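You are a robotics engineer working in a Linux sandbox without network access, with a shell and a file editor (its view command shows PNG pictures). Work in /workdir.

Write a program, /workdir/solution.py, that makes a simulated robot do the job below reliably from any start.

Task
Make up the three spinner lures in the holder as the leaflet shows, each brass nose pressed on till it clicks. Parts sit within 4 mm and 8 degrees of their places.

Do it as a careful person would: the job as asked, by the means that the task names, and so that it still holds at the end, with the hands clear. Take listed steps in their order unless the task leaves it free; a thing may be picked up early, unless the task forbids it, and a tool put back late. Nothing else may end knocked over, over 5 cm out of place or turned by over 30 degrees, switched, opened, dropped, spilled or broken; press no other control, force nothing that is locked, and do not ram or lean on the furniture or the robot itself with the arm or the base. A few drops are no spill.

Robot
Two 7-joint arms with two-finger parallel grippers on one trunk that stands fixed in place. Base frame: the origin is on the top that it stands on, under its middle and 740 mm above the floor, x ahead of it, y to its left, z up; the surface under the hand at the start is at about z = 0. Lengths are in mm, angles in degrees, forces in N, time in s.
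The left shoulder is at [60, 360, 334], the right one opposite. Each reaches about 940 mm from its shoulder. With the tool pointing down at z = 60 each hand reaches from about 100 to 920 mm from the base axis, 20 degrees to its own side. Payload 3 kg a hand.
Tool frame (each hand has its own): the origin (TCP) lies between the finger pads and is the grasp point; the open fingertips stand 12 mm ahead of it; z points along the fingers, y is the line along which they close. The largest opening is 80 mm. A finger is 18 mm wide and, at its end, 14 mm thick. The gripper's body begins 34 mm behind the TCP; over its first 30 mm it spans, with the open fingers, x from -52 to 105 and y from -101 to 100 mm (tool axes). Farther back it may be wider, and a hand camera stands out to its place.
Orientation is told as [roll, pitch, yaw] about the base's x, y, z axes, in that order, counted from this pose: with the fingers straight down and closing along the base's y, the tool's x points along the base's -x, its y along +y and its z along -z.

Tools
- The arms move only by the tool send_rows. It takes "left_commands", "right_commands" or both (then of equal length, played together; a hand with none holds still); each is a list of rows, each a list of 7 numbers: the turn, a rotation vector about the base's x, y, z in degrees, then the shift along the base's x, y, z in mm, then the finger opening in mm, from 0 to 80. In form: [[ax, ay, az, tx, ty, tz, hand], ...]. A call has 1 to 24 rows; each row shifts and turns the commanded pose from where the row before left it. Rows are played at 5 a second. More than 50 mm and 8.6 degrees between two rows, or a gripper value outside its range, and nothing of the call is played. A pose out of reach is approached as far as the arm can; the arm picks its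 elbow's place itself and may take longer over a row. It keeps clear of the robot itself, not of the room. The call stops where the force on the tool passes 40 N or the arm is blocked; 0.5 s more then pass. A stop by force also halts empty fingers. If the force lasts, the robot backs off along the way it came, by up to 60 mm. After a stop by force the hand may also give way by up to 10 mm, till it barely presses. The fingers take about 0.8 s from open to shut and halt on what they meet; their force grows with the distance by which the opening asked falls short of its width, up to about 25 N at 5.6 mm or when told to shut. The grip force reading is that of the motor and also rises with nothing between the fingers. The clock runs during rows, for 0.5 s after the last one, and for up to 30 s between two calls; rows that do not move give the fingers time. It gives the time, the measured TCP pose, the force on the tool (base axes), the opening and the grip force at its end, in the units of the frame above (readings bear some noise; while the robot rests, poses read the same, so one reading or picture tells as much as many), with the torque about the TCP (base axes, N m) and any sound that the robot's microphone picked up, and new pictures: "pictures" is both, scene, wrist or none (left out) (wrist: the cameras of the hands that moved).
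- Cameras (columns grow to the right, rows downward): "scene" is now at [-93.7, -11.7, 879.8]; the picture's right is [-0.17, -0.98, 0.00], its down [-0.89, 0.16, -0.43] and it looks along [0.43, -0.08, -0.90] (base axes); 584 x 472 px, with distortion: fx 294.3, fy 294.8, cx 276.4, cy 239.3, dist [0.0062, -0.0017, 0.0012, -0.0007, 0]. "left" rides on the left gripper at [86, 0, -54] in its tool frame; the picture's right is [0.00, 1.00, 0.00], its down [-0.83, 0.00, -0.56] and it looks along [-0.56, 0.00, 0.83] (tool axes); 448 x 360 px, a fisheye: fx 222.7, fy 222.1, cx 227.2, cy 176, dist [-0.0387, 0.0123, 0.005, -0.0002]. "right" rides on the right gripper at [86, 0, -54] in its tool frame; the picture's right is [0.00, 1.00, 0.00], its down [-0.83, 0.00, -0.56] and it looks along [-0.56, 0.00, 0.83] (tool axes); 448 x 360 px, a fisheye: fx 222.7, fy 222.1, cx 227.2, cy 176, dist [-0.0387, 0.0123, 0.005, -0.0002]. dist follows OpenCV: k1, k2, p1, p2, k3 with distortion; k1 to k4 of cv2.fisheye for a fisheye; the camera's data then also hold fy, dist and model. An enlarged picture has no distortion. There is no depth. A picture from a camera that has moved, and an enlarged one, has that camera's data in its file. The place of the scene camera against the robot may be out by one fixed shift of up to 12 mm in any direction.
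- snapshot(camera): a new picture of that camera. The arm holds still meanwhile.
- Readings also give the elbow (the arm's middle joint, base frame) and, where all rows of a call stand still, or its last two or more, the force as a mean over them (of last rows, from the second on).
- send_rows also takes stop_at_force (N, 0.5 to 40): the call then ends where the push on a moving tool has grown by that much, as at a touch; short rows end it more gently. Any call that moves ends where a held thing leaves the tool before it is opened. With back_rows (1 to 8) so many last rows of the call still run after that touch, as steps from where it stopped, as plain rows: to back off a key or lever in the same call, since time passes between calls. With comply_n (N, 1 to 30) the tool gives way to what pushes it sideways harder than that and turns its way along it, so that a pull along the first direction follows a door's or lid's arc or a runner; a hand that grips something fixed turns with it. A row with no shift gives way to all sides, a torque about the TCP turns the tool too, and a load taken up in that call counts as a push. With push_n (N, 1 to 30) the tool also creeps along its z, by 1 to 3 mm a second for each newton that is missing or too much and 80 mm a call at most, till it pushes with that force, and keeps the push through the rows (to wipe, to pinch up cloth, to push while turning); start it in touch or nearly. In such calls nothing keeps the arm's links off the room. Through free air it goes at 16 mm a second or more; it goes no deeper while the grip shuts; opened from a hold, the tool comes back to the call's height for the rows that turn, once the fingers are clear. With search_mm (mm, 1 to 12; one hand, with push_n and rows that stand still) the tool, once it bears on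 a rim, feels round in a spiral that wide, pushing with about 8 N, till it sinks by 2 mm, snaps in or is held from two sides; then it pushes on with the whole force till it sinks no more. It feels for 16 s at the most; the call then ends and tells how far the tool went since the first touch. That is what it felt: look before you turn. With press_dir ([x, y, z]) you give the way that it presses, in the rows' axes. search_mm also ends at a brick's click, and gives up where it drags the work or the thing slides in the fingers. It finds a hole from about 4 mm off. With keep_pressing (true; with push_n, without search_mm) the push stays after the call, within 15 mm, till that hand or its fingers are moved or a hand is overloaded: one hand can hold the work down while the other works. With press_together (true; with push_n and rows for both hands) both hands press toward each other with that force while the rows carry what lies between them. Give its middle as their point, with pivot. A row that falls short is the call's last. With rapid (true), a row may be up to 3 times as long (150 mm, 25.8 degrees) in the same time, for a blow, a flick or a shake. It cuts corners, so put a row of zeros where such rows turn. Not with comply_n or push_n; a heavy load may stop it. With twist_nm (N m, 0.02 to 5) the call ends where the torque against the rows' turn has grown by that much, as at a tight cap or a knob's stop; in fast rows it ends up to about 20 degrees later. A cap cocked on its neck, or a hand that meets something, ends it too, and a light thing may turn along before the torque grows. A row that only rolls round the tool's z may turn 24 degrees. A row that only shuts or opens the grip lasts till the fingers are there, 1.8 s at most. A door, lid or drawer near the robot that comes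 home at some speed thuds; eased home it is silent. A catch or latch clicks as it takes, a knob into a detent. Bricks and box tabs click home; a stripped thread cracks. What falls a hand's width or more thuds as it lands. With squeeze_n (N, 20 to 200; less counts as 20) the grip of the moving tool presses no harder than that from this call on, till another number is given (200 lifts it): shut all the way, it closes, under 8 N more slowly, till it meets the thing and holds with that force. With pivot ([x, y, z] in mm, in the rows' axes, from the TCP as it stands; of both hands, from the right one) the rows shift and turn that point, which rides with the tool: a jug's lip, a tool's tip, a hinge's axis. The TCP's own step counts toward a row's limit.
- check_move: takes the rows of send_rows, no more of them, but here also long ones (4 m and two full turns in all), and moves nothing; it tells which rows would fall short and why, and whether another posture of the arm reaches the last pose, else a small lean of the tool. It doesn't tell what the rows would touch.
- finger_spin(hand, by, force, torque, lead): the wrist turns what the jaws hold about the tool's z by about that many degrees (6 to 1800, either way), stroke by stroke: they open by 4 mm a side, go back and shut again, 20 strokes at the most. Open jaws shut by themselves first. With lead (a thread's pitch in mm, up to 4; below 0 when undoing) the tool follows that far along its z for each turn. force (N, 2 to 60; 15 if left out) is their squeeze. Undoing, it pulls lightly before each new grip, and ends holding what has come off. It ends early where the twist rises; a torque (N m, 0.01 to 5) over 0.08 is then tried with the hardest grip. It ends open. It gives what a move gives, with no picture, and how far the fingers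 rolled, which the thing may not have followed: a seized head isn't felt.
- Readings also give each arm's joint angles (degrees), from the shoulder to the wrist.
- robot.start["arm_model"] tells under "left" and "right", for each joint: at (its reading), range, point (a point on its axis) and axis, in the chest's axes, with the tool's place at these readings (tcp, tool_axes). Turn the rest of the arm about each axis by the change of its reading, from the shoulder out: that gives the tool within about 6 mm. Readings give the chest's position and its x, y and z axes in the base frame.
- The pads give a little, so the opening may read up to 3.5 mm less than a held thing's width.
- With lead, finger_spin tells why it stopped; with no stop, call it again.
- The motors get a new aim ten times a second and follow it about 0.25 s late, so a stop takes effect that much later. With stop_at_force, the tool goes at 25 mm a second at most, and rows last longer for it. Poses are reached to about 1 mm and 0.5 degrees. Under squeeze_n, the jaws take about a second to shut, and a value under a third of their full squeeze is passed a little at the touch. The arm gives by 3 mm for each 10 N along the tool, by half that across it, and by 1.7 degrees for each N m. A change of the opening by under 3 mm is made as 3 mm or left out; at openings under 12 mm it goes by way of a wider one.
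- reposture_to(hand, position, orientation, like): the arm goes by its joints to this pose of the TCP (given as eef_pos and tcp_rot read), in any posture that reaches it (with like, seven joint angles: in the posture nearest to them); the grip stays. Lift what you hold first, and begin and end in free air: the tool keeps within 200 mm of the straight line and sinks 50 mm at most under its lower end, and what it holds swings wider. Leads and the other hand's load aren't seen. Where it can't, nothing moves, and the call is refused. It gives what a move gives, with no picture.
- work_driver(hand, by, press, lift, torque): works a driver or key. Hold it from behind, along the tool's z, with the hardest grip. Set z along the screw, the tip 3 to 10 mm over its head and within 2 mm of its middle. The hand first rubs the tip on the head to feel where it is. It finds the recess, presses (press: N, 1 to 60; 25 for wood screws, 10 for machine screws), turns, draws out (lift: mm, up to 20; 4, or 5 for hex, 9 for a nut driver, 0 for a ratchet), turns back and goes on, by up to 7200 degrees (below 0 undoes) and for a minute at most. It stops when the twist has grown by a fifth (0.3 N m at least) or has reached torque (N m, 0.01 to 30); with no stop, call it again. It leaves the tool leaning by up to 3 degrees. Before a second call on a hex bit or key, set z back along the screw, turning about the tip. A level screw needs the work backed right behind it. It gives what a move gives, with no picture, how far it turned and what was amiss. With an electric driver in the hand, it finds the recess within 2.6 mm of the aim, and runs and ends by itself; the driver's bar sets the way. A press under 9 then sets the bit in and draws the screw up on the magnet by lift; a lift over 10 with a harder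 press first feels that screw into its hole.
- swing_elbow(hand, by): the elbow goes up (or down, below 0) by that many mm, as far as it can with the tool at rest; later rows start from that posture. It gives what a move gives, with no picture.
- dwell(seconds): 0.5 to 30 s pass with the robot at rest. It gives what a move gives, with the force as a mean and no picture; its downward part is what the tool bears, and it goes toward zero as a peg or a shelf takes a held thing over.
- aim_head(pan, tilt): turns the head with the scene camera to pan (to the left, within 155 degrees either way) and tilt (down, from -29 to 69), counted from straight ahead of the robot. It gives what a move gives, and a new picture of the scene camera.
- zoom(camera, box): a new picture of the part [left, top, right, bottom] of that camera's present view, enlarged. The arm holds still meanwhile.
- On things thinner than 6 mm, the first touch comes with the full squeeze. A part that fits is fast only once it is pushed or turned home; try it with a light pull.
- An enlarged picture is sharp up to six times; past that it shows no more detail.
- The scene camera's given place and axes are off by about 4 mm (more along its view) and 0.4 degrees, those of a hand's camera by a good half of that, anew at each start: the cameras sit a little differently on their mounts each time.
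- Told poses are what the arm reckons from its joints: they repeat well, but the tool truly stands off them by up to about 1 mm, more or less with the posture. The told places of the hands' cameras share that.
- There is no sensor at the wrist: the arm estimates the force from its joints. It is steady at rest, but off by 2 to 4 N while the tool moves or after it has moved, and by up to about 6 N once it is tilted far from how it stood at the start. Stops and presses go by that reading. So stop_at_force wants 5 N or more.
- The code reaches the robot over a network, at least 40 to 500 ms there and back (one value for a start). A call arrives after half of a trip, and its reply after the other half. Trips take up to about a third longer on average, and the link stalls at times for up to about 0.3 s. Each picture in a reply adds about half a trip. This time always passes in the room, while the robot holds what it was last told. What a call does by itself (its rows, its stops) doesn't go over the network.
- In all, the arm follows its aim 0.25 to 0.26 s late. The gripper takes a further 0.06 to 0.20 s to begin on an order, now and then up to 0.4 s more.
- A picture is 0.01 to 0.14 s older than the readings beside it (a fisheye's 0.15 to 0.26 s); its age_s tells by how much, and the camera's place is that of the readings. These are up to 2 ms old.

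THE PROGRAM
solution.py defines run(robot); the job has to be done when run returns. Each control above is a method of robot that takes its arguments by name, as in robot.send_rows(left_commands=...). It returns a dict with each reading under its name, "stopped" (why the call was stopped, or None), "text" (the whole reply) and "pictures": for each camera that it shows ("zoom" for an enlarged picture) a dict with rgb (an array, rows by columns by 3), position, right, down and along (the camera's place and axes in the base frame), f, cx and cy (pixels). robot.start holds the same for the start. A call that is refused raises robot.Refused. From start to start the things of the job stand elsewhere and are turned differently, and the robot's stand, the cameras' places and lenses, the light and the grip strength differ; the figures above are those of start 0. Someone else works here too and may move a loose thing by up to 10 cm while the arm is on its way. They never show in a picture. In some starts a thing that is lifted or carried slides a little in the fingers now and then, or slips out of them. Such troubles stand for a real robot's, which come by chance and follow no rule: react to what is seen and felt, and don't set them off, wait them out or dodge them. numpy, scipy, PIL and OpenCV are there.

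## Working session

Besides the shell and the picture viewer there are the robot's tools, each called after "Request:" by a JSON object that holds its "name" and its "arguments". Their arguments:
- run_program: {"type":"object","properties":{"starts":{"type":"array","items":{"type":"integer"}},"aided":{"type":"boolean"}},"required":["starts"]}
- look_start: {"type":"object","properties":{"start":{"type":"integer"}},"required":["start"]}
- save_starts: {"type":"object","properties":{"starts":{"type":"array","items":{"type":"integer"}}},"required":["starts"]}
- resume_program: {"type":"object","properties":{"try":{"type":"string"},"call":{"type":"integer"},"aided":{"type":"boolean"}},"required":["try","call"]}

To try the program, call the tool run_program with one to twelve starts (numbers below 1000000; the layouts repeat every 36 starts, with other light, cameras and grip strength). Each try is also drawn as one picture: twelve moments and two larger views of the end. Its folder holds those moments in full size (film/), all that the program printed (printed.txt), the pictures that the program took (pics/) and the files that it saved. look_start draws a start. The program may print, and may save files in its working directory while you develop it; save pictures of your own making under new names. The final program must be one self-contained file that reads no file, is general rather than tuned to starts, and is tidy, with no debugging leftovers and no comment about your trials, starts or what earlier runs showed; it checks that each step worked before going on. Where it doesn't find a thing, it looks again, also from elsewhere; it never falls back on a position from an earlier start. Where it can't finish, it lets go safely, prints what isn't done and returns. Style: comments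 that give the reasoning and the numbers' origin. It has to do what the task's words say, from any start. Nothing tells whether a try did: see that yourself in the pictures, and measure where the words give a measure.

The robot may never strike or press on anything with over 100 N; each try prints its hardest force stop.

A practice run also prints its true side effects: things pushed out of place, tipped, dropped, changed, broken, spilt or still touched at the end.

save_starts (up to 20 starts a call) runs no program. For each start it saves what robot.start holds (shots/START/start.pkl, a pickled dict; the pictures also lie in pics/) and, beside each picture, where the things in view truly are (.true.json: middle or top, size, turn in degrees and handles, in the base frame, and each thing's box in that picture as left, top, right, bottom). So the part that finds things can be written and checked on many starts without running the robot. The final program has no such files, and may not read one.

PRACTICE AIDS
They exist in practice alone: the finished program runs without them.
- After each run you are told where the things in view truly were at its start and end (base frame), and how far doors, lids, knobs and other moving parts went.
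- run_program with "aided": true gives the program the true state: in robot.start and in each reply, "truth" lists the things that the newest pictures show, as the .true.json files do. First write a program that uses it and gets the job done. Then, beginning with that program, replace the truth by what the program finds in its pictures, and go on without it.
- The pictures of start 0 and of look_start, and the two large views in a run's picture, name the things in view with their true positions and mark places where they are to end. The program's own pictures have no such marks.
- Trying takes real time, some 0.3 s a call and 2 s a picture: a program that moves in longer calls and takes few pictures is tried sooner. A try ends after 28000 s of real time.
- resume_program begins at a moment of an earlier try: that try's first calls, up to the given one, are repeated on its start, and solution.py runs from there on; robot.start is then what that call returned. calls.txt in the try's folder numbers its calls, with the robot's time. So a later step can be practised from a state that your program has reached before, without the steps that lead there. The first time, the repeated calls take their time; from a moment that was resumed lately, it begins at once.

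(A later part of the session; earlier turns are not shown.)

```bash
cd /workdir; ls; ls src dev runs; wc -l src/*.py; cat src/a_head.py src/b_geom.py src/c_room.py
```

```text
an1.py
an2.py
cam.py
dev
ex
ik_a.py
mont.py
pics
runs
shots
solution.py
src
st2.py
start0
stat1.py
tl.py
tl2.py
v
dev:
cal.pkl
cam.py
d1.py
d2.py
data.py
f1.py
lib.py
mont.py
ov.py
s1.py
s2.py
t1.py
t10.py
t2.py
t3.py
t4.py
t5.py
t6.py
t7.py
t8.py
t9.py

runs:
002_start1
003_start0
004_start0
004_start5
005_start0
006_start0
007_start0
008_start0
009_start0
010_start36
010_start37
010_start38
010_start39
010_start40
011_start0
012_start0
013_start0
014_start0
015_start108
015_start110
016_start111
016_start112
017_start108
017_start109
017_start110
017_start113
017_start114
017_start115
017_start116
017_start117
017_start118
018_start119
018_start120
018_start121
018_start122
018_start123
018_start124
018_start125
018_start126
018_start127

src:
a_head.py
b_geom.py
c_room.py
d_arm.py
e_fit.py
f_things.py
g_bench.py
h_know.py
   23 src/a_head.py
   89 src/b_geom.py
   87 src/c_room.py
  205 src/d_arm.py
  227 src/e_fit.py
   62 src/f_things.py
  183 src/g_bench.py
  111 src/h_know.py
  987 total
"""Make up the three spinner lures in the holder, as the leaflet shows.

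The head camera maps the bench. The hand cameras, set right on the holder's holes, then measure
each part by fitting its outline in two views. Every grip is planned against the map, for whichever
arm reaches it better, and every step is checked by feel, sight or sound before the next begins.

Lengths are in mm, angles in degrees, forces in N; places are in the robot's base frame.
"""
import itertools
from dataclasses import dataclass, field, replace

import cv2
import numpy as np
from scipy.optimize import least_squares
from scipy.spatial.transform import Rotation

UP = np.array([0.0, 0.0, 1.0])


class Setback(Exception):
    """A step did not work out. The caller looks again and tries anew."""


# ---------------------------------------------------------------------------------------------
# Geometry and pictures
# ---------------------------------------------------------------------------------------------

FINGERS_DOWN = np.diag([-1.0, 1.0, -1.0])  # the tool's axes at roll = pitch = yaw = 0


def unit(v):
    return v / np.maximum(np.linalg.norm(v, axis=-1, keepdims=True), 1e-9)


def heading(yaw):
    return np.array([np.cos(np.radians(yaw)), np.sin(np.radians(yaw)), 0.0])


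def yaw_of(v):
    return np.degrees(np.arctan2(v[1], v[0]))


def level_distance(a, b):
    return np.hypot(a[0] - b[0], a[1] - b[1])


def at_height(place, z):
    return np.array([place[0], place[1], z], float)


def turn(rotation_vector):
    return Rotation.from_rotvec(rotation_vector, degrees=True).as_matrix()


def turn_between(old, new):
    return Rotation.from_matrix(new @ np.swapaxes(old, -1, -2)).as_rotvec(degrees=True)


def tool_axes(yaw, tilt=0.0):
    """Fingers closing level. A tilt above 0 leans the hand toward `yaw` and raises its camera."""
    return turn(yaw * UP) @ turn([0.0, tilt, 0.0]) @ FINGERS_DOWN


class Picture:
    """A picture with its camera's place (`eye`) and axes (columns: right, down, along)."""

    def __init__(self, data):
        self.rgb = np.ascontiguousarray(data["rgb"])
        self.eye = np.array(data["position"], float)
        self.axes = np.array([data["right"], data["down"], data["along"]], float).T
        self.focal = np.array([data["f"], data.get("fy", data["f"])], float)
        self.centre = np.array([data["cx"], data["cy"]], float)
        self.fisheye = data.get("model") == "fisheye"
        self.edge_maps = {}

    def corrected(self, error):
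        """The same picture from a camera shifted by error[:3] and turned by error[3:] (own axes)."""
        other = object.__new__(Picture)
        other.__dict__.update(self.__dict__)
        other.eye = self.eye + self.axes @ error[:3]
        other.axes = self.axes @ turn(error[3:])
        return other

    def project(self, points):
        """Pixels of the points. All measuring is done in enlarged pictures, which have no
        distortion; whole ones only serve to aim these, so their few pixels of it are left out."""
        local = (points - self.eye) @ self.axes
        if self.fisheye:
            off_axis = np.linalg.norm(local[..., :2], axis=-1, keepdims=True)
            return self.centre + self.focal * unit(local[..., :2]) * np.arctan2(off_axis, local[..., 2:])
        return self.centre + self.focal * local[..., :2] / np.maximum(local[..., 2:], 1e-6)

    def pixels_per_mm(self, place):
        return self.focal[0] / ((place - self.eye) @ self.axes[:, 2])

    def sample(self, points):
        """Colours at a 2-D array of points, and which of these lie in the picture."""
        pixels = self.project(points).astype(np.float32)
        size = np.array(self.rgb.shape[1::-1])
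        inside = ((pixels >= 1) & (pixels <= size - 2)).all(axis=-1)
        return cv2.remap(self.rgb, pixels[..., 0], pixels[..., 1], cv2.INTER_LINEAR), inside

    def box_round(self, place, reach):
        """The box to enlarge so as to see all that lies within `reach` of the place."""
        corners = self.project(place + reach * np.vstack([self.axes.T[:2], -self.axes.T[:2]]))
        size = np.array(self.rgb.shape[1::-1], float) - 1
        # Past six times an enlargement shows no more detail.
        half = np.clip(np.ptp(corners, axis=0).max() / 2, size.max() / 14, size.min() / 2)
        middle = np.clip(self.project(place), half, size - half)
        return [float(v) for v in (*(middle - half), *(middle + half))]


# ---------------------------------------------------------------------------------------------
# What the hands must keep clear of
# ---------------------------------------------------------------------------------------------

ROOMY = 15.0  # more clearance than this is no better
TIGHT = 1.5   # less than this counts as a collision


def block(place, yaw, length, width, top, rounding=0.0):
    """An obstacle: an upright prism on a rectangle, grown all round by `rounding`."""
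    return (place[0], place[1], *heading(yaw)[:2], length / 2, width / 2, rounding, top)


def post(place, radius, top):
    return block(place, 0, 0, 0, top, radius)


def beside(obstacle, points):
    """Level distance of the points from an obstacle's outline, below 0 inside it."""
    x, y, cos, sin, half_length, half_width, rounding, _ = obstacle
    dx, dy = points[..., 0] - x, points[..., 1] - y
    along, across = np.abs(dx * cos + dy * sin) - half_length, np.abs(dy * cos - dx * sin) - half_width
    outside = np.hypot(np.maximum(along, 0), np.maximum(across, 0))
    return outside + np.minimum(np.maximum(along, across), 0) - rounding


def clearance(obstacles, points, radii):
    """Least level gap between each set of balls (sets, balls, 3) and the obstacles.

    Heights are known far better than outlines, so whatever a ball passes over by more than the
    arm's 1.2 mm of error does not count. Nothing overhangs: a pose that is clear can always be
    reached and left straight up and down.
    """
    gaps = np.full(points.shape[:2], ROOMY)
    radii = np.broadcast_to(radii, gaps.shape)
    underside = points[..., 2] - radii - 1.2
    gaps[underside < 0] = -ROOMY
    middle = points.reshape(-1, 3).mean(axis=0)
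    spread = np.abs(points[..., :2] - middle[:2]).max() * 1.42 + radii.max() + ROOMY
    for obstacle in obstacles:
        if beside(obstacle, middle) < spread:
            low = underside < obstacle[-1]
            gaps[low] = np.minimum(gaps[low], beside(obstacle, points[low]) - radii[low])
    return gaps.min(axis=1)


def covered_by(obstacles, place):
    """A test for points near the place that the obstacles hide from a camera."""
    near = [obstacle for obstacle in obstacles if beside(obstacle, place) < 130]

    def hidden(points, eye):
        rays = points[:, None] + np.arange(1.5, 110, 3)[:, None] * unit(eye - points)[:, None]
        blocked = np.zeros(len(points), bool)
        for obstacle in near:
            blocked |= ((beside(obstacle, rays) < 0) & (rays[..., 2] < obstacle[-1])).any(axis=1)
        return blocked

    return hidden


def box_skin(x, y, z, spacing, radius):
    """Balls (x, y, z, radius) on the faces of a box."""
    ticks = [np.linspace(low, high, int(np.ceil(abs(high - low) / spacing)) + 1) for low, high in (x, y, z)]
    grid = np.stack(np.meshgrid(*ticks), axis=-1).reshape(-1, 3)
    on_face = ((grid == [x[0], y[0], z[0]]) | (grid == [x[1], y[1], z[1]])).any(axis=1)
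    return np.c_[grid[on_face], np.full(on_face.sum(), radius)]


# The hand in the tool frame, from its data sheet and pictures of it. A finger is given from its
# pad's face outward: the tip, and the shank that flares toward the palm.
FINGER = np.vstack([box_skin((-9, 9), (0, 14), (-6, 12), 4.5, 0), box_skin((-10, 10), (4, 20), (-16, -7), 7, 1),
                    box_skin((-10, 10), (6, 27), (-34, -17), 9, 2)])
HAND = np.vstack([box_skin((-32, 32), (-101, 101), (-46, -34), 11, 4),      # palm
                  box_skin((-52, 32), (-101, 101), (-100, -46), 18, 4),     # its back, with the camera's clamp
                  box_skin((32, 96), (-45, 45), (-60, -47), 13, 4),         # camera
                  box_skin((32, 112), (-45, 45), (-100, -64), 18, 4),
                  [(0, 0, -z, 52) for z in range(130, 260, 30)]])           # flange and last joint


def hand_clearance(obstacles, places, axes, opening, load=()):
    """Clearance of the hand, and of the balls of its `load`, at each of several tool poses."""
    finger = FINGER + [0, opening / 2, 0, 0]
    balls = np.vstack([HAND, finger, finger * [1, -1, 1, 1], *load])
    points = np.asarray(places)[:, None] + balls[:, :3] @ np.swapaxes(axes, 1, 2)
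    return clearance(obstacles, points, balls[:, 3])
```

```bash
cd /workdir; cat src/d_arm.py
```

```text
# ---------------------------------------------------------------------------------------------
# The arms
# ---------------------------------------------------------------------------------------------

class Kinematics:
    """An arm's joints, from the robot's own model. All methods work on many postures at once."""

    def __init__(self, start, side):
        model = start["arm_model"][side]
        chest, origin = np.array(start["chest axes"]).T, np.array(start["chest position"])
        self.at, self.limits = np.array(model["at"]), np.array(model["range"])
        self.points = np.array(model["point"]) @ chest.T + origin
        self.axes = unit(np.array(model["axis"]) @ chest.T)
        self.tcp = chest @ model["tcp"] + origin
        self.tool = chest @ np.array(model["tool_axes"]).T
        self.crosses = [np.cross(np.eye(3), axis) for axis in self.axes]

    def forward(self, postures):
        """Tool places and axes, and a point on each joint's axis with that axis."""
        rotation, shift = np.tile(np.eye(3), (len(postures), 1, 1)), np.zeros((len(postures), 3))
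        points, axes = [], []
        for point, axis, cross, angle in zip(self.points, self.axes, self.crosses, np.radians(postures - self.at).T):
            points.append(rotation @ point + shift)
            axes.append(rotation @ axis)
            angle = angle[:, None, None]
            rotation = rotation @ (np.eye(3) + np.sin(angle) * cross + (1 - np.cos(angle)) * (cross @ cross))
            shift = points[-1] - rotation @ point
        return rotation @ self.tcp + shift, rotation @ self.tool, np.stack(points, 1), np.stack(axes, 1)

    def margins(self, postures):
        return np.minimum(postures - self.limits[:, 0], self.limits[:, 1] - postures)

    def refine(self, places, axes, postures):
        """Postures for the tool poses, from first guesses, and their strain (inf: out of reach).

        Damped least squares. The spare freedom keeps the joints off their limits and the elbow
        upright, for there the robot's own solver follows straight rows without swinging it.
        """
        postures, lever, steps = np.array(postures, float), 300.0, 36
        for step in range(steps):
            place, tool, points, joint_axes = self.forward(postures)
            error = np.c_[places - place, lever * np.radians(turn_between(tool, axes))]
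            miss = np.linalg.norm(error, axis=1)
            error *= (130 / np.maximum(miss, 130))[:, None]
            jacobian = np.concatenate([np.cross(joint_axes, place[:, None] - points), lever * joint_axes], axis=2)
            inverse = jacobian @ np.linalg.inv(np.swapaxes(jacobian, 1, 2) @ jacobian + 25 * np.eye(6))
            ease = 0.4 * np.sign(self.limits.mean(axis=1) - postures) * np.maximum(20 - self.margins(postures), 0)
            ease[:, 2:4] = postures[:, 2:4] * [-0.2, 0]
            ease *= step < steps - 6
            error -= np.radians(np.einsum("nj,njk->nk", ease, jacobian))
            postures += np.degrees(np.einsum("njk,nk->nj", inverse, error)) + ease
            postures = np.clip(postures, *self.limits.T)
        margins = self.margins(postures)
        strain = np.maximum(20 - margins, 0).sum(axis=1) + np.abs(postures) @ [0, 0, 0.3, 0, 0.04, 0, 0]
        # Straight rows need reach to spare. The elbow is stretched at 27 degrees, and 55 leave 20 mm;
        # the wrist is stretched at 0.
        strain += np.maximum(75 - postures[:, 3], 0) + np.maximum(20 - postures[:, 5], 0)
        return postures, np.where((miss < 0.5) & (margins.min(axis=1) > 4) & (postures[:, 3] > 55), strain, np.inf)

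    def solve(self, places, axes):
        """The least strained posture for each tool pose, and its strain."""
        places, axes, rolls = np.asarray(places), np.asarray(axes), (-160, -45, 70)
        guesses = np.repeat([[[0.0, 15, 0, 120, 0, 45, roll]] for roll in rolls], len(places), axis=1)
        guesses[..., 0] = self.axes[0, 2] * yaw_of((places - self.points[0]).T)
        postures, strain = self.refine(np.vstack([places] * len(rolls)), np.vstack([axes] * len(rolls)),
                                       guesses.reshape(-1, 7))
        best = strain.reshape(len(rolls), -1).argmin(axis=0) * len(places) + np.arange(len(places))
        return postures[best], strain[best]

    def link_clearance(self, obstacles, postures):
        """Clearance of the wrist and the outer half of the forearm."""
        _, _, points, axes = self.forward(postures)
        elbow, wrist, pitch_axis = points[:, 3], points[:, 5], axes[:, 5]
        balls = [wrist + 35 * pitch_axis, wrist - 35 * pitch_axis, 0.75 * wrist + 0.25 * elbow, (wrist + elbow) / 2]
        return clearance(obstacles, np.stack(balls, axis=1), 70.0)


class Arm:
    """One arm with its hand and camera. It follows the commanded pose, as rows are relative to it."""

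    def __init__(self, robot, side, home):
        self.robot, self.side, self.home = robot, side, np.array(home, float)
        self.joints = Kinematics(robot.start, side)
        self.base = self.joints.points[0]
        self.heard = []
        self.read(robot.start)
        self.aim, self.aim_axes, self.opening = self.place, self.axes, min(self.gap, 80.0)
        data = robot.start["pictures"].get(side) or robot.snapshot(camera=side)["pictures"][side]
        self.camera = Picture(data)
        self.mount = self.axes.T @ (self.camera.eye - self.place), self.axes.T @ self.camera.axes
        self.camera_error = np.zeros(6)

    def read(self, reply):
        side = self.side
        self.place = np.array(reply[f"{side}_eef_pos"], float)
        self.axes = Rotation.from_euler("xyz", reply[f"{side}_tcp_rot"], degrees=True).as_matrix() @ FINGERS_DOWN
        self.posture = np.array(reply[f"{side}_joint angles"], float)
        self.force = np.array(reply[f"{side}_contact_force"], float)
        self.gap = reply[f"{side}_finger_gap"]
        self.stopped = reply.get("stopped")
        if reply.get("heard"):
            self.heard.append(str(reply["heard"]))

    def rows(self, rows, **options):
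        self.read(self.robot.send_rows(**{f"{self.side}_commands": np.asarray(rows, float).tolist()}, **options))

    def move(self, place, axes=None, step=30.0, touch=None, loaded=False):
        """Go straight to a pose and let the arm settle. False if a touch of `touch` N came first.

        A `loaded` arm is pressing on something, so it is not expected to arrive.
        """
        place, axes = np.array(place, float), self.aim_axes if axes is None else axes
        shift, rotation = place - self.aim, turn_between(self.aim_axes, axes)
        count = int(max(np.linalg.norm(shift) / step, np.linalg.norm(rotation) / 8)) + 1
        rows = [[*rotation / count, *shift / count, self.opening]] * count + [[0] * 6 + [self.opening]] * 2
        for first in range(0, len(rows), 24):
            self.rows(rows[first:first + 24], **({"stop_at_force": touch} if touch else {}))
            if self.stopped:
                self.aim, self.aim_axes = self.place, self.axes
                if touch and "force" in self.stopped:
                    return False
                raise Setback(f"the {self.side} arm {self.stopped}")
        self.aim, self.aim_axes = place, axes
        astray = np.linalg.norm(self.place - place) > 3 or np.linalg.norm(turn_between(self.axes, axes)) > 2.5
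        if astray and not loaded:
            self.aim, self.aim_axes = self.place, self.axes
            raise Setback(f"the {self.side} arm fell short")
        return True

    def trim(self, place):
        """Take up the half millimetre by which friction in the joints leaves the tool off its aim."""
        for _ in range(2):
            if level_distance(self.place, place) > 0.25 or abs(self.place[2] - place[2]) > 0.5:
                self.move(self.aim + place - self.place)

    def set_fingers(self, opening):
        self.opening = float(min(opening, 80))
        self.rows([[0] * 6 + [self.opening]] * 3)

    def rate(self, obstacles, places, axes, opening, shifts=((0, 0, 0),)):
        """Postures for the tool poses, and a cost that grows with strain and tightness.

        The cost is inf where the arm cannot go, or the hand is not clear at each of the `shifts`,
        which are given in its own axes.
        """
        places, axes = np.asarray(places), np.asarray(axes)
        room = np.min([hand_clearance(obstacles, places + axes @ shift, axes, opening) for shift in shifts], axis=0)
        postures, cost, free = np.zeros((len(places), 7)), np.full(len(places), np.inf), room >= TIGHT
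        if free.any():
            postures[free], strain = self.joints.solve(places[free], axes[free])
            room = np.minimum(room[free], self.joints.link_clearance(obstacles, postures[free]))
            cost[free] = np.where(room >= TIGHT, strain + 100 / np.maximum(room, TIGHT), np.inf)
        return postures, cost

    def travel(self, obstacles, goal, load=()):
        """Go by the joints to the posture `goal`, over or round the obstacles.

        `load` holds balls (x, y, z, radius) in the tool frame that stand for a carried thing.
        """
        ends = np.array([self.posture, goal])
        places, axes, _, _ = self.joints.forward(ends)
        routes = [list(ends)]
        for lift in (50, 130, 230):
            raised, strain = self.joints.refine(places + lift * UP, axes, ends)
            raised = [posture if np.isfinite(s) else end for posture, s, end in zip(raised, strain, ends)]
            routes.append([ends[0], *raised, goal])
        # Last resort: draw the hand up high, and swing and turn it there.
        high = [np.array([end[0], -15, 0, 115, 0, 80, end[6]]) for end in ends]
        routes.append([ends[0], raised[0], *high, raised[1], goal])

        def room(stops):
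            postures = np.vstack([np.linspace(a, b, int(np.abs(b - a).max() / 3) + 2) for a, b in zip(stops, stops[1:])])
            way, way_axes, _, _ = self.joints.forward(postures)
            return min(hand_clearance(obstacles, way, way_axes, self.gap, load).min(),
                       self.joints.link_clearance(obstacles, postures).min())

        wanted = min(ROOMY / 2, room([ends[0]] * 2) - 1, room([goal] * 2) - 1)
        route = next((stops for stops in routes if room(stops) >= wanted), None)
        if route is None:
            raise Setback(f"no clear way for the {self.side} arm")
        for a, b in zip(route, route[1:]):
            # Short stretches pin the robot's own path to the one that was checked.
            for posture in np.linspace(a, b, int(np.ceil((np.abs(b - a) / [35, 30, 40, 35, 70, 60, 110]).max())) + 1)[1:]:
                self.reposture(posture)

    def reposture(self, posture):
        (place,), (axes,), _, _ = self.joints.forward(posture[None])
        angles = Rotation.from_matrix(axes @ FINGERS_DOWN).as_euler("xyz", degrees=True)
        try:
            self.read(self.robot.reposture_to(hand=self.side, position=place.tolist(), orientation=angles.tolist(),
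                                              like=posture.tolist()))
        except self.robot.Refused as refusal:
            raise Setback(f"the {self.side} arm refused a move: {refusal}") from None
        if self.stopped or np.linalg.norm(self.place - place) > 3:
            self.aim, self.aim_axes = self.place, self.axes
            raise Setback(f"the {self.side} arm {self.stopped or 'fell short'}")
        self.aim, self.aim_axes = place, axes

    def look(self, place, reach):
        """An enlarged picture of what lies within `reach` of the place."""
        self.camera.eye, self.camera.axes = self.place + self.axes @ self.mount[0], self.axes @ self.mount[1]
        reply = self.robot.zoom(camera=self.side, box=self.camera.corrected(self.camera_error).box_round(place, reach))
        return Picture(reply["pictures"]["zoom"]).corrected(self.camera_error)
```

```bash
cd /workdir; cat src/e_fit.py src/f_things.py
```

```text
# ---------------------------------------------------------------------------------------------
# Measuring things by their outlines
# ---------------------------------------------------------------------------------------------

def circle(radius, height, middle=(0, 0), sides=36):
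    angles = np.linspace(0, 2 * np.pi, sides + 1)
    return np.c_[middle[0] + radius * np.cos(angles), middle[1] + radius * np.sin(angles), np.full(sides + 1, height)]


def lathed(*profile):
    """Points on a solid of revolution, from pairs of height and radius."""
    return np.vstack([circle(radius, height) for height, radius in profile])


def cuboid(length, width, height):
    return np.array(list(itertools.product((-length / 2, length / 2), (-width / 2, width / 2), (0, height))), float)


@dataclass(eq=False)
class Shape:
    """A thing's form in its own frame: z along its bore, from the middle of its underside."""
    name: str
    solids: list                              # point sets; the outline of each one's hull shows
    rims: list = field(default_factory=list)  # (closed line, normal of the face it lies on)
    spacing: float = 0.7                      # of the points taken along the outline

    def __post_init__(self):
        self.points = np.vstack(self.solids or [line for line, _ in self.rims])
        core = self.solids[0] if self.solids else self.points
        self.middle = (core.min(axis=0) + core.max(axis=0)) / 2

    def edges(self, place, axes, picture, hidden=None):
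        """Points on the edges that the camera sees of the thing, and the edges' directions."""
        lines, hulls = [], []
        for solid in self.solids:
            points = place + solid @ axes.T
            pixels = picture.project(points).astype(np.float32)
            corners = cv2.convexHull(pixels, returnPoints=False)[:, 0]
            lines.append(points[np.r_[corners, corners[0]]])
            hulls.append((pixels[corners], np.linalg.norm(points.mean(axis=0) - picture.eye)))
        for line, normal in self.rims:
            points = place + line @ axes.T
            if (axes @ normal) @ unit(picture.eye - points[0]) > 0.12:
                lines.append(points)
        points, tangents = [], []
        for index, line in enumerate(lines):
            steps = np.diff(line, axis=0)
            sight = unit(line[0] - picture.eye)
            length = np.r_[0, np.cumsum(np.linalg.norm(np.cross(steps, sight), axis=1) + 1e-9)]
            marks = np.arange(self.spacing / 2, length[-1], self.spacing)
            step = np.searchsorted(length, marks) - 1
            dots = line[step] + steps[step] * ((marks - length[step]) / np.diff(length)[step])[:, None]
            shown = np.ones(len(dots), bool)
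            if index < len(hulls):
                pixels = picture.project(dots)
                for hull, distance in hulls:
                    if distance < hulls[index][1]:
                        # A nearer solid covers what falls inside its outline.
                        sides, offsets = np.roll(hull, -1, axis=0) - hull, pixels[:, None] - hull
                        shown &= (sides[:, 0] * offsets[..., 1] - sides[:, 1] * offsets[..., 0] < 0).any(axis=1)
            points.append(dots[shown])
            tangents.append(unit(steps[step[shown]]))
        points, tangents = np.vstack(points), np.vstack(tangents)
        pixels = picture.project(points)
        shown = ((pixels > 0) & (pixels < picture.rgb.shape[1::-1])).all(axis=1)
        if hidden:
            shown &= ~hidden(points, picture.eye)
        return points[shown], tangents[shown]


@dataclass(eq=False)
class Fit:
    """A shape at a pose, with the share of its edges that the pictures bear out."""
    shape: Shape
    place: np.ndarray
    axes: np.ndarray
    share: float = 0.0
    length: float = 0.0  # of the edges that ought to show
    colour: str = ""

    @property
    def evidence(self):
        # Clutter alone bears out about a third of any outline.
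        return (self.share - 0.35) * self.length

    @property
    def middle(self):
        return self.place + self.axes @ self.shape.middle

    @property
    def points(self):
        return self.place + self.shape.points @ self.axes.T

    @property
    def tilt(self):
        return np.degrees(np.arccos(np.clip(self.axes[2, 2], -1, 1)))

    def turned(self, rotation_vector):
        """The same thing turned about its middle."""
        axes = turn(rotation_vector) @ self.axes
        return replace(self, place=self.middle - axes @ self.shape.middle, axes=axes)

    def seen_from(self, place, axes):
        """The same thing told in the frame of a tool at that pose."""
        return replace(self, place=(self.place - place) @ axes, axes=axes.T @ self.axes)

    def carried(self, place, axes):
        """The reverse of seen_from."""
        return replace(self, place=place + axes @ self.place, axes=axes @ self.axes)


def edge_map(picture, blur):
    """Thinned edges as (cos, sin) of twice their direction, blurred; 1 on a clear edge."""
    maps = picture.edge_maps
    if "thin" not in maps:
        # On a log scale a black bead stands out as well as a white one.
        smooth = cv2.GaussianBlur(np.log(picture.rgb.astype(np.float32) + 20), (0, 0), 1.3)
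        dx, dy = (cv2.Sobel(smooth, cv2.CV_32F, *order, scale=0.45) for order in ((1, 0), (0, 1)))
        doubled = np.dstack([(dx * dx - dy * dy).sum(axis=2), 2 * (dx * dy).sum(axis=2)])
        power = np.linalg.norm(doubled, axis=2)
        angle = np.arctan2(doubled[..., 1], doubled[..., 0]) / 2
        rows, columns = np.indices(power.shape, np.float32)
        crest = np.ones(power.shape, bool)
        for way in (1, -1):
            crest &= power >= cv2.remap(power, columns + way * np.cos(angle), rows + way * np.sin(angle), cv2.INTER_LINEAR)
        # Steps of more than some 6 % count in full, the grain of the picture hardly at all.
        maps["thin"] = doubled * (crest / (power + 0.06 ** 2))[..., None]
    blur = round(max(blur, 0.8), 1)
    if blur not in maps:
        wide = cv2.GaussianBlur(maps["thin"], (0, 0), blur) * np.float32(blur * np.sqrt(2 * np.pi))
        maps[blur] = wide / np.maximum(np.linalg.norm(wide, axis=2, keepdims=True), 1)
    return maps[blur]


def edge_directions(picture, points, tangents):
    """What edge_map would hold at the points if the edges were there."""
    u, v = unit(picture.project(points + 0.1 * tangents) - picture.project(points)).T
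    return np.stack([v * v - u * u, -2 * u * v], axis=-1)


def edges_across(picture, points, tangents, offsets):
    """Directions across the edges, and how well the picture shows each edge at the offsets."""
    across = unit(np.cross(points - picture.eye, tangents))
    pixels = picture.project(points[:, None] + offsets[:, None] * across[:, None]).astype(np.float32)
    found = cv2.remap(edge_map(picture, 1.0), pixels[..., 0], pixels[..., 1], cv2.INTER_LINEAR)
    match = np.einsum("nok,nk->no", found, edge_directions(picture, points, tangents))
    # Only edges within some 25 degrees of the right direction count.
    return across, np.maximum(3 * match - 2 * np.linalg.norm(found, axis=2), 0)


def refine(start, pictures, shifts, turns, frame=np.eye(3), reach=1.2, hidden=None):
    """Slide a fit onto the edges in the pictures.

    `shifts` and `turns` tell how far it may be expected to lie off `start`, along and about the
    axes of `frame`; `reach` how far off an edge may be. `hidden` picks out points that are covered.
    """
    shape, middle, axes = start.shape, start.middle, start.axes
    # Unknowns: shift, turn, and a shift for each picture, as the arm's poses disagree a little.
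    slack = [0.2 if len(pictures) > 1 else 0] * 3 * len(pictures)
    stiffness = 1 / np.maximum(np.r_[shifts, np.radians(turns), slack], 1e-4) ** 2
    change = np.zeros(len(stiffness))
    for scale in np.r_[np.geomspace(reach, 0.15, 11), 0.15, 0.15]:
        normal, pull, shown = np.diag(stiffness), -stiffness * change, []
        for index, picture in enumerate(pictures):
            own = slice(6 + 3 * index, 9 + 3 * index)
            points, tangents = shape.edges(middle + change[own] - axes @ shape.middle, axes, picture, hidden)
            if len(points) == 0:
                continue
            pixel = 1 / picture.pixels_per_mm(middle)
            width = max(scale, 0.8 * pixel)
            offsets = np.arange(-int(2.5 * width / pixel + 1), int(2.5 * width / pixel + 1) + 1) * pixel
            across, found = edges_across(picture, points, tangents, offsets)
            found = found * np.exp(-0.5 * (offsets / width) ** 2)
            total = found.sum(axis=1)
            # Neighbouring points share their errors, hence the wide 3 * width.
            weight = total / (total + 0.7) / (3 * width) ** 2
            jacobian = np.zeros((len(points), len(change)))
            jacobian[:, :6], jacobian[:, own] = np.c_[across @ frame, np.cross(points - middle, across) @ frame], across
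            normal += jacobian.T @ (jacobian * weight[:, None])
            pull += jacobian.T @ (weight * (found @ offsets) / (total + 1e-6))
            shown.append(found.max(axis=1))
        step = np.linalg.solve(normal, pull) * (1.5 if scale > 0.16 else 1)
        change += step
        middle, axes = middle + frame @ step[:3], turn(np.degrees(frame @ step[3:6])) @ axes
    shown = np.concatenate(shown or [[0.0]])
    return replace(start, place=middle - axes @ shape.middle, axes=axes,
                   share=float(np.minimum(shown / 0.6, 1).mean()), length=len(shown) * shape.spacing)


def scan(guesses, pictures, shifts, blur=0.8, hidden=None):
    """Each guess moved by that one of the shifts at which its edges match best, best first."""
    results, views = [], []
    centre = guesses[0].middle
    for picture in pictures:
        per_mm = picture.pixels_per_mm(centre)
        shrink = min(1.0, 1.6 / (blur * per_mm))
        small = cv2.resize(edge_map(picture, blur * per_mm), None, fx=shrink, fy=shrink, interpolation=cv2.INTER_AREA)
        moves = np.round((picture.project(centre + shifts) - picture.project(centre)) * shrink).astype(int)
        views.append((picture, shrink, small, moves))
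    for guess in guesses:
        scores, count = np.zeros(len(shifts)), 0
        for picture, shrink, small, moves in views:
            points, tangents = guess.shape.edges(guess.place, guess.axes, picture, hidden)
            if len(points) == 0:
                continue
            pixels = np.round((picture.project(points) + 0.5) * shrink - 0.5).astype(int)
            corner = pixels.min(axis=0)
            template = np.zeros((*(np.ptp(pixels, axis=0) + 1)[::-1], 2), np.float32)
            np.add.at(template, tuple((pixels - corner).T[::-1]), edge_directions(picture, points, tangents))
            left, top = corner + moves.min(axis=0)
            size = np.ptp(moves, axis=0) + template.shape[1::-1]
            window = cv2.warpAffine(small, np.float32([[1, 0, -left], [0, 1, -top]]), tuple(map(int, size)), flags=cv2.INTER_NEAREST)
            scores += cv2.matchTemplate(window, template, cv2.TM_CCORR)[tuple((moves - moves.min(axis=0)).T[::-1])]
            count += len(points)
        best = scores.argmax()
        results.append(replace(guess, place=guess.place + shifts[best],
                               share=scores[best] / max(count, 1), length=count * guess.shape.spacing))
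    return sorted(results, key=lambda fit: -fit.evidence)


def lattice(reach, step, heights=(0,)):
    """Shifts that cover a disc at each of the heights."""
    ticks = np.arange(-int(reach / step), int(reach / step) + 1) * step
    grid = np.stack(np.meshgrid(ticks, ticks, heights), axis=-1).reshape(-1, 3).astype(float)
    return grid[np.hypot(grid[:, 0], grid[:, 1]) <= reach]


# ---------------------------------------------------------------------------------------------
# The things of the job. Their sizes were measured in close-up pictures of the hand cameras.
# ---------------------------------------------------------------------------------------------

def bore_rims(height):
    return [(circle(1.8, 0), -UP), (circle(1.8, height), UP)]


def bead(name, height, radii):
    half = list(zip(np.multiply([0, 0.07, 0.2, 0.5], height), radii))
    return Shape(name, [lathed(*half, *[(height - h, r) for h, r in half])], bore_rims(height))


def blade(way):
    outline, pitch = [(5, 2.6), (14, 4.8), (19.4, 4.0), (21.3, 1.9)], np.radians(36)
    return np.array([(way * along, way * side * half * np.cos(pitch) - way * skin * np.sin(pitch),
                      5 + side * half * np.sin(pitch) + skin * np.cos(pitch))
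                     for along, half in outline for side in (-1, 1) for skin in (-0.4, 0.4)])


# A propeller's blades and a nose's eye lie along the x axis.
EYE = lathed((-0.4, 3.15), (0.4, 3.15))[:, [0, 2, 1]] + 23.7 * UP
BIG_BEAD = bead("big bead", 14, [5.45, 6.85, 7.5, 7.8])
SMALL_BEAD = bead("small bead", 11, [4.8, 5.5, 6.05, 6.4])
PROPELLER = Shape("propeller", [lathed((0, 5), (0.4, 5.4), (9.6, 5.4), (10, 5)), blade(1), blade(-1)], bore_rims(10))
NOSE = Shape("nose", [lathed((0, 6.35), (14.1, 6.35), (18.1, 5.2), (20.8, 2.1)), EYE], [(circle(2.35, 0), -UP)])
BODY = Shape("body", [lathed((0, 6.4), (1, 6.9), (32, 6.9), (40, 5.2)), lathed((40, 1.05), (87.3, 1.05), (90, 0))])


def slab(name, length, width, height, rims=()):
    top = cuboid(length, width, height)[[1, 3, 7, 5, 1]]
    return Shape(name, [cuboid(length, width, height)], [(top, UP), *rims], spacing=2.0)


HOLDER_TOP, HOLE_PITCH, HOLE_RADIUS = 24.0, 60.0, 7.4
HOLE = Shape("hole", [], [(circle(HOLE_RADIUS, 0), UP)], spacing=1.0)
HOLES = Shape("holes", [], [(circle(HOLE_RADIUS, HOLDER_TOP, (k * HOLE_PITCH, 0)), UP) for k in (-1, 0, 1)], spacing=1.0)
HOLDER = slab("holder", 156, 48, HOLDER_TOP, HOLES.rims)
BOARD = slab("board", 184, 124, 12)
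RACK = slab("rack", 160, 44, 18)
RACK_PITCH, RACK_FLOOR = 52.0, 4.0
LEVELS = np.array([0, RACK_FLOOR, 12, 18, HOLDER_TOP])  # of the tops that a part may rest on

# The leaflet, step by step: the part, the height at which its underside comes to sit, and its
# colour for the holes with the yellow, the green and the blue mark.
MARKS = ("yellow", "green", "blue")
LEAFLET = [(BODY, 6.0, MARKS),
           (BIG_BEAD, 46.0, ("red", "orange", "pink")),
           (PROPELLER, 60.0, ("gold", "silver", "gold")),
           (SMALL_BEAD, 70.0, ("black", "white", "yellow")),
           (NOSE, 82.0, ("brass", "brass", "brass"))]
SEAT = {shape: seat for shape, seat, _ in LEAFLET}
PALETTE = {shape: colours for shape, _, colours in LEAFLET}
WIRE_TIP = SEAT[BODY] + 90

# Red, green and blue over the strongest of them, and that one over the surroundings'.
TINTS = {"red": (1, 0.33, 0.31, 1.3), "orange": (1, 0.53, 0.25, 1.3), "pink": (1, 0.61, 0.71, 1.3),
         "gold": (1, 0.75, 0.31, 1.3), "brass": (1, 0.75, 0.31, 1.3), "silver": (1, 0.98, 0.94, 1.3),
         "black": (1, 0.98, 0.97, 0.45), "white": (1, 0.97, 0.93, 1.3), "yellow": (1, 0.82, 0.25, 1.3),
         "green": (0.42, 1, 0.45, 1.3), "blue": (0.28, 0.48, 1, 1.3)}
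```

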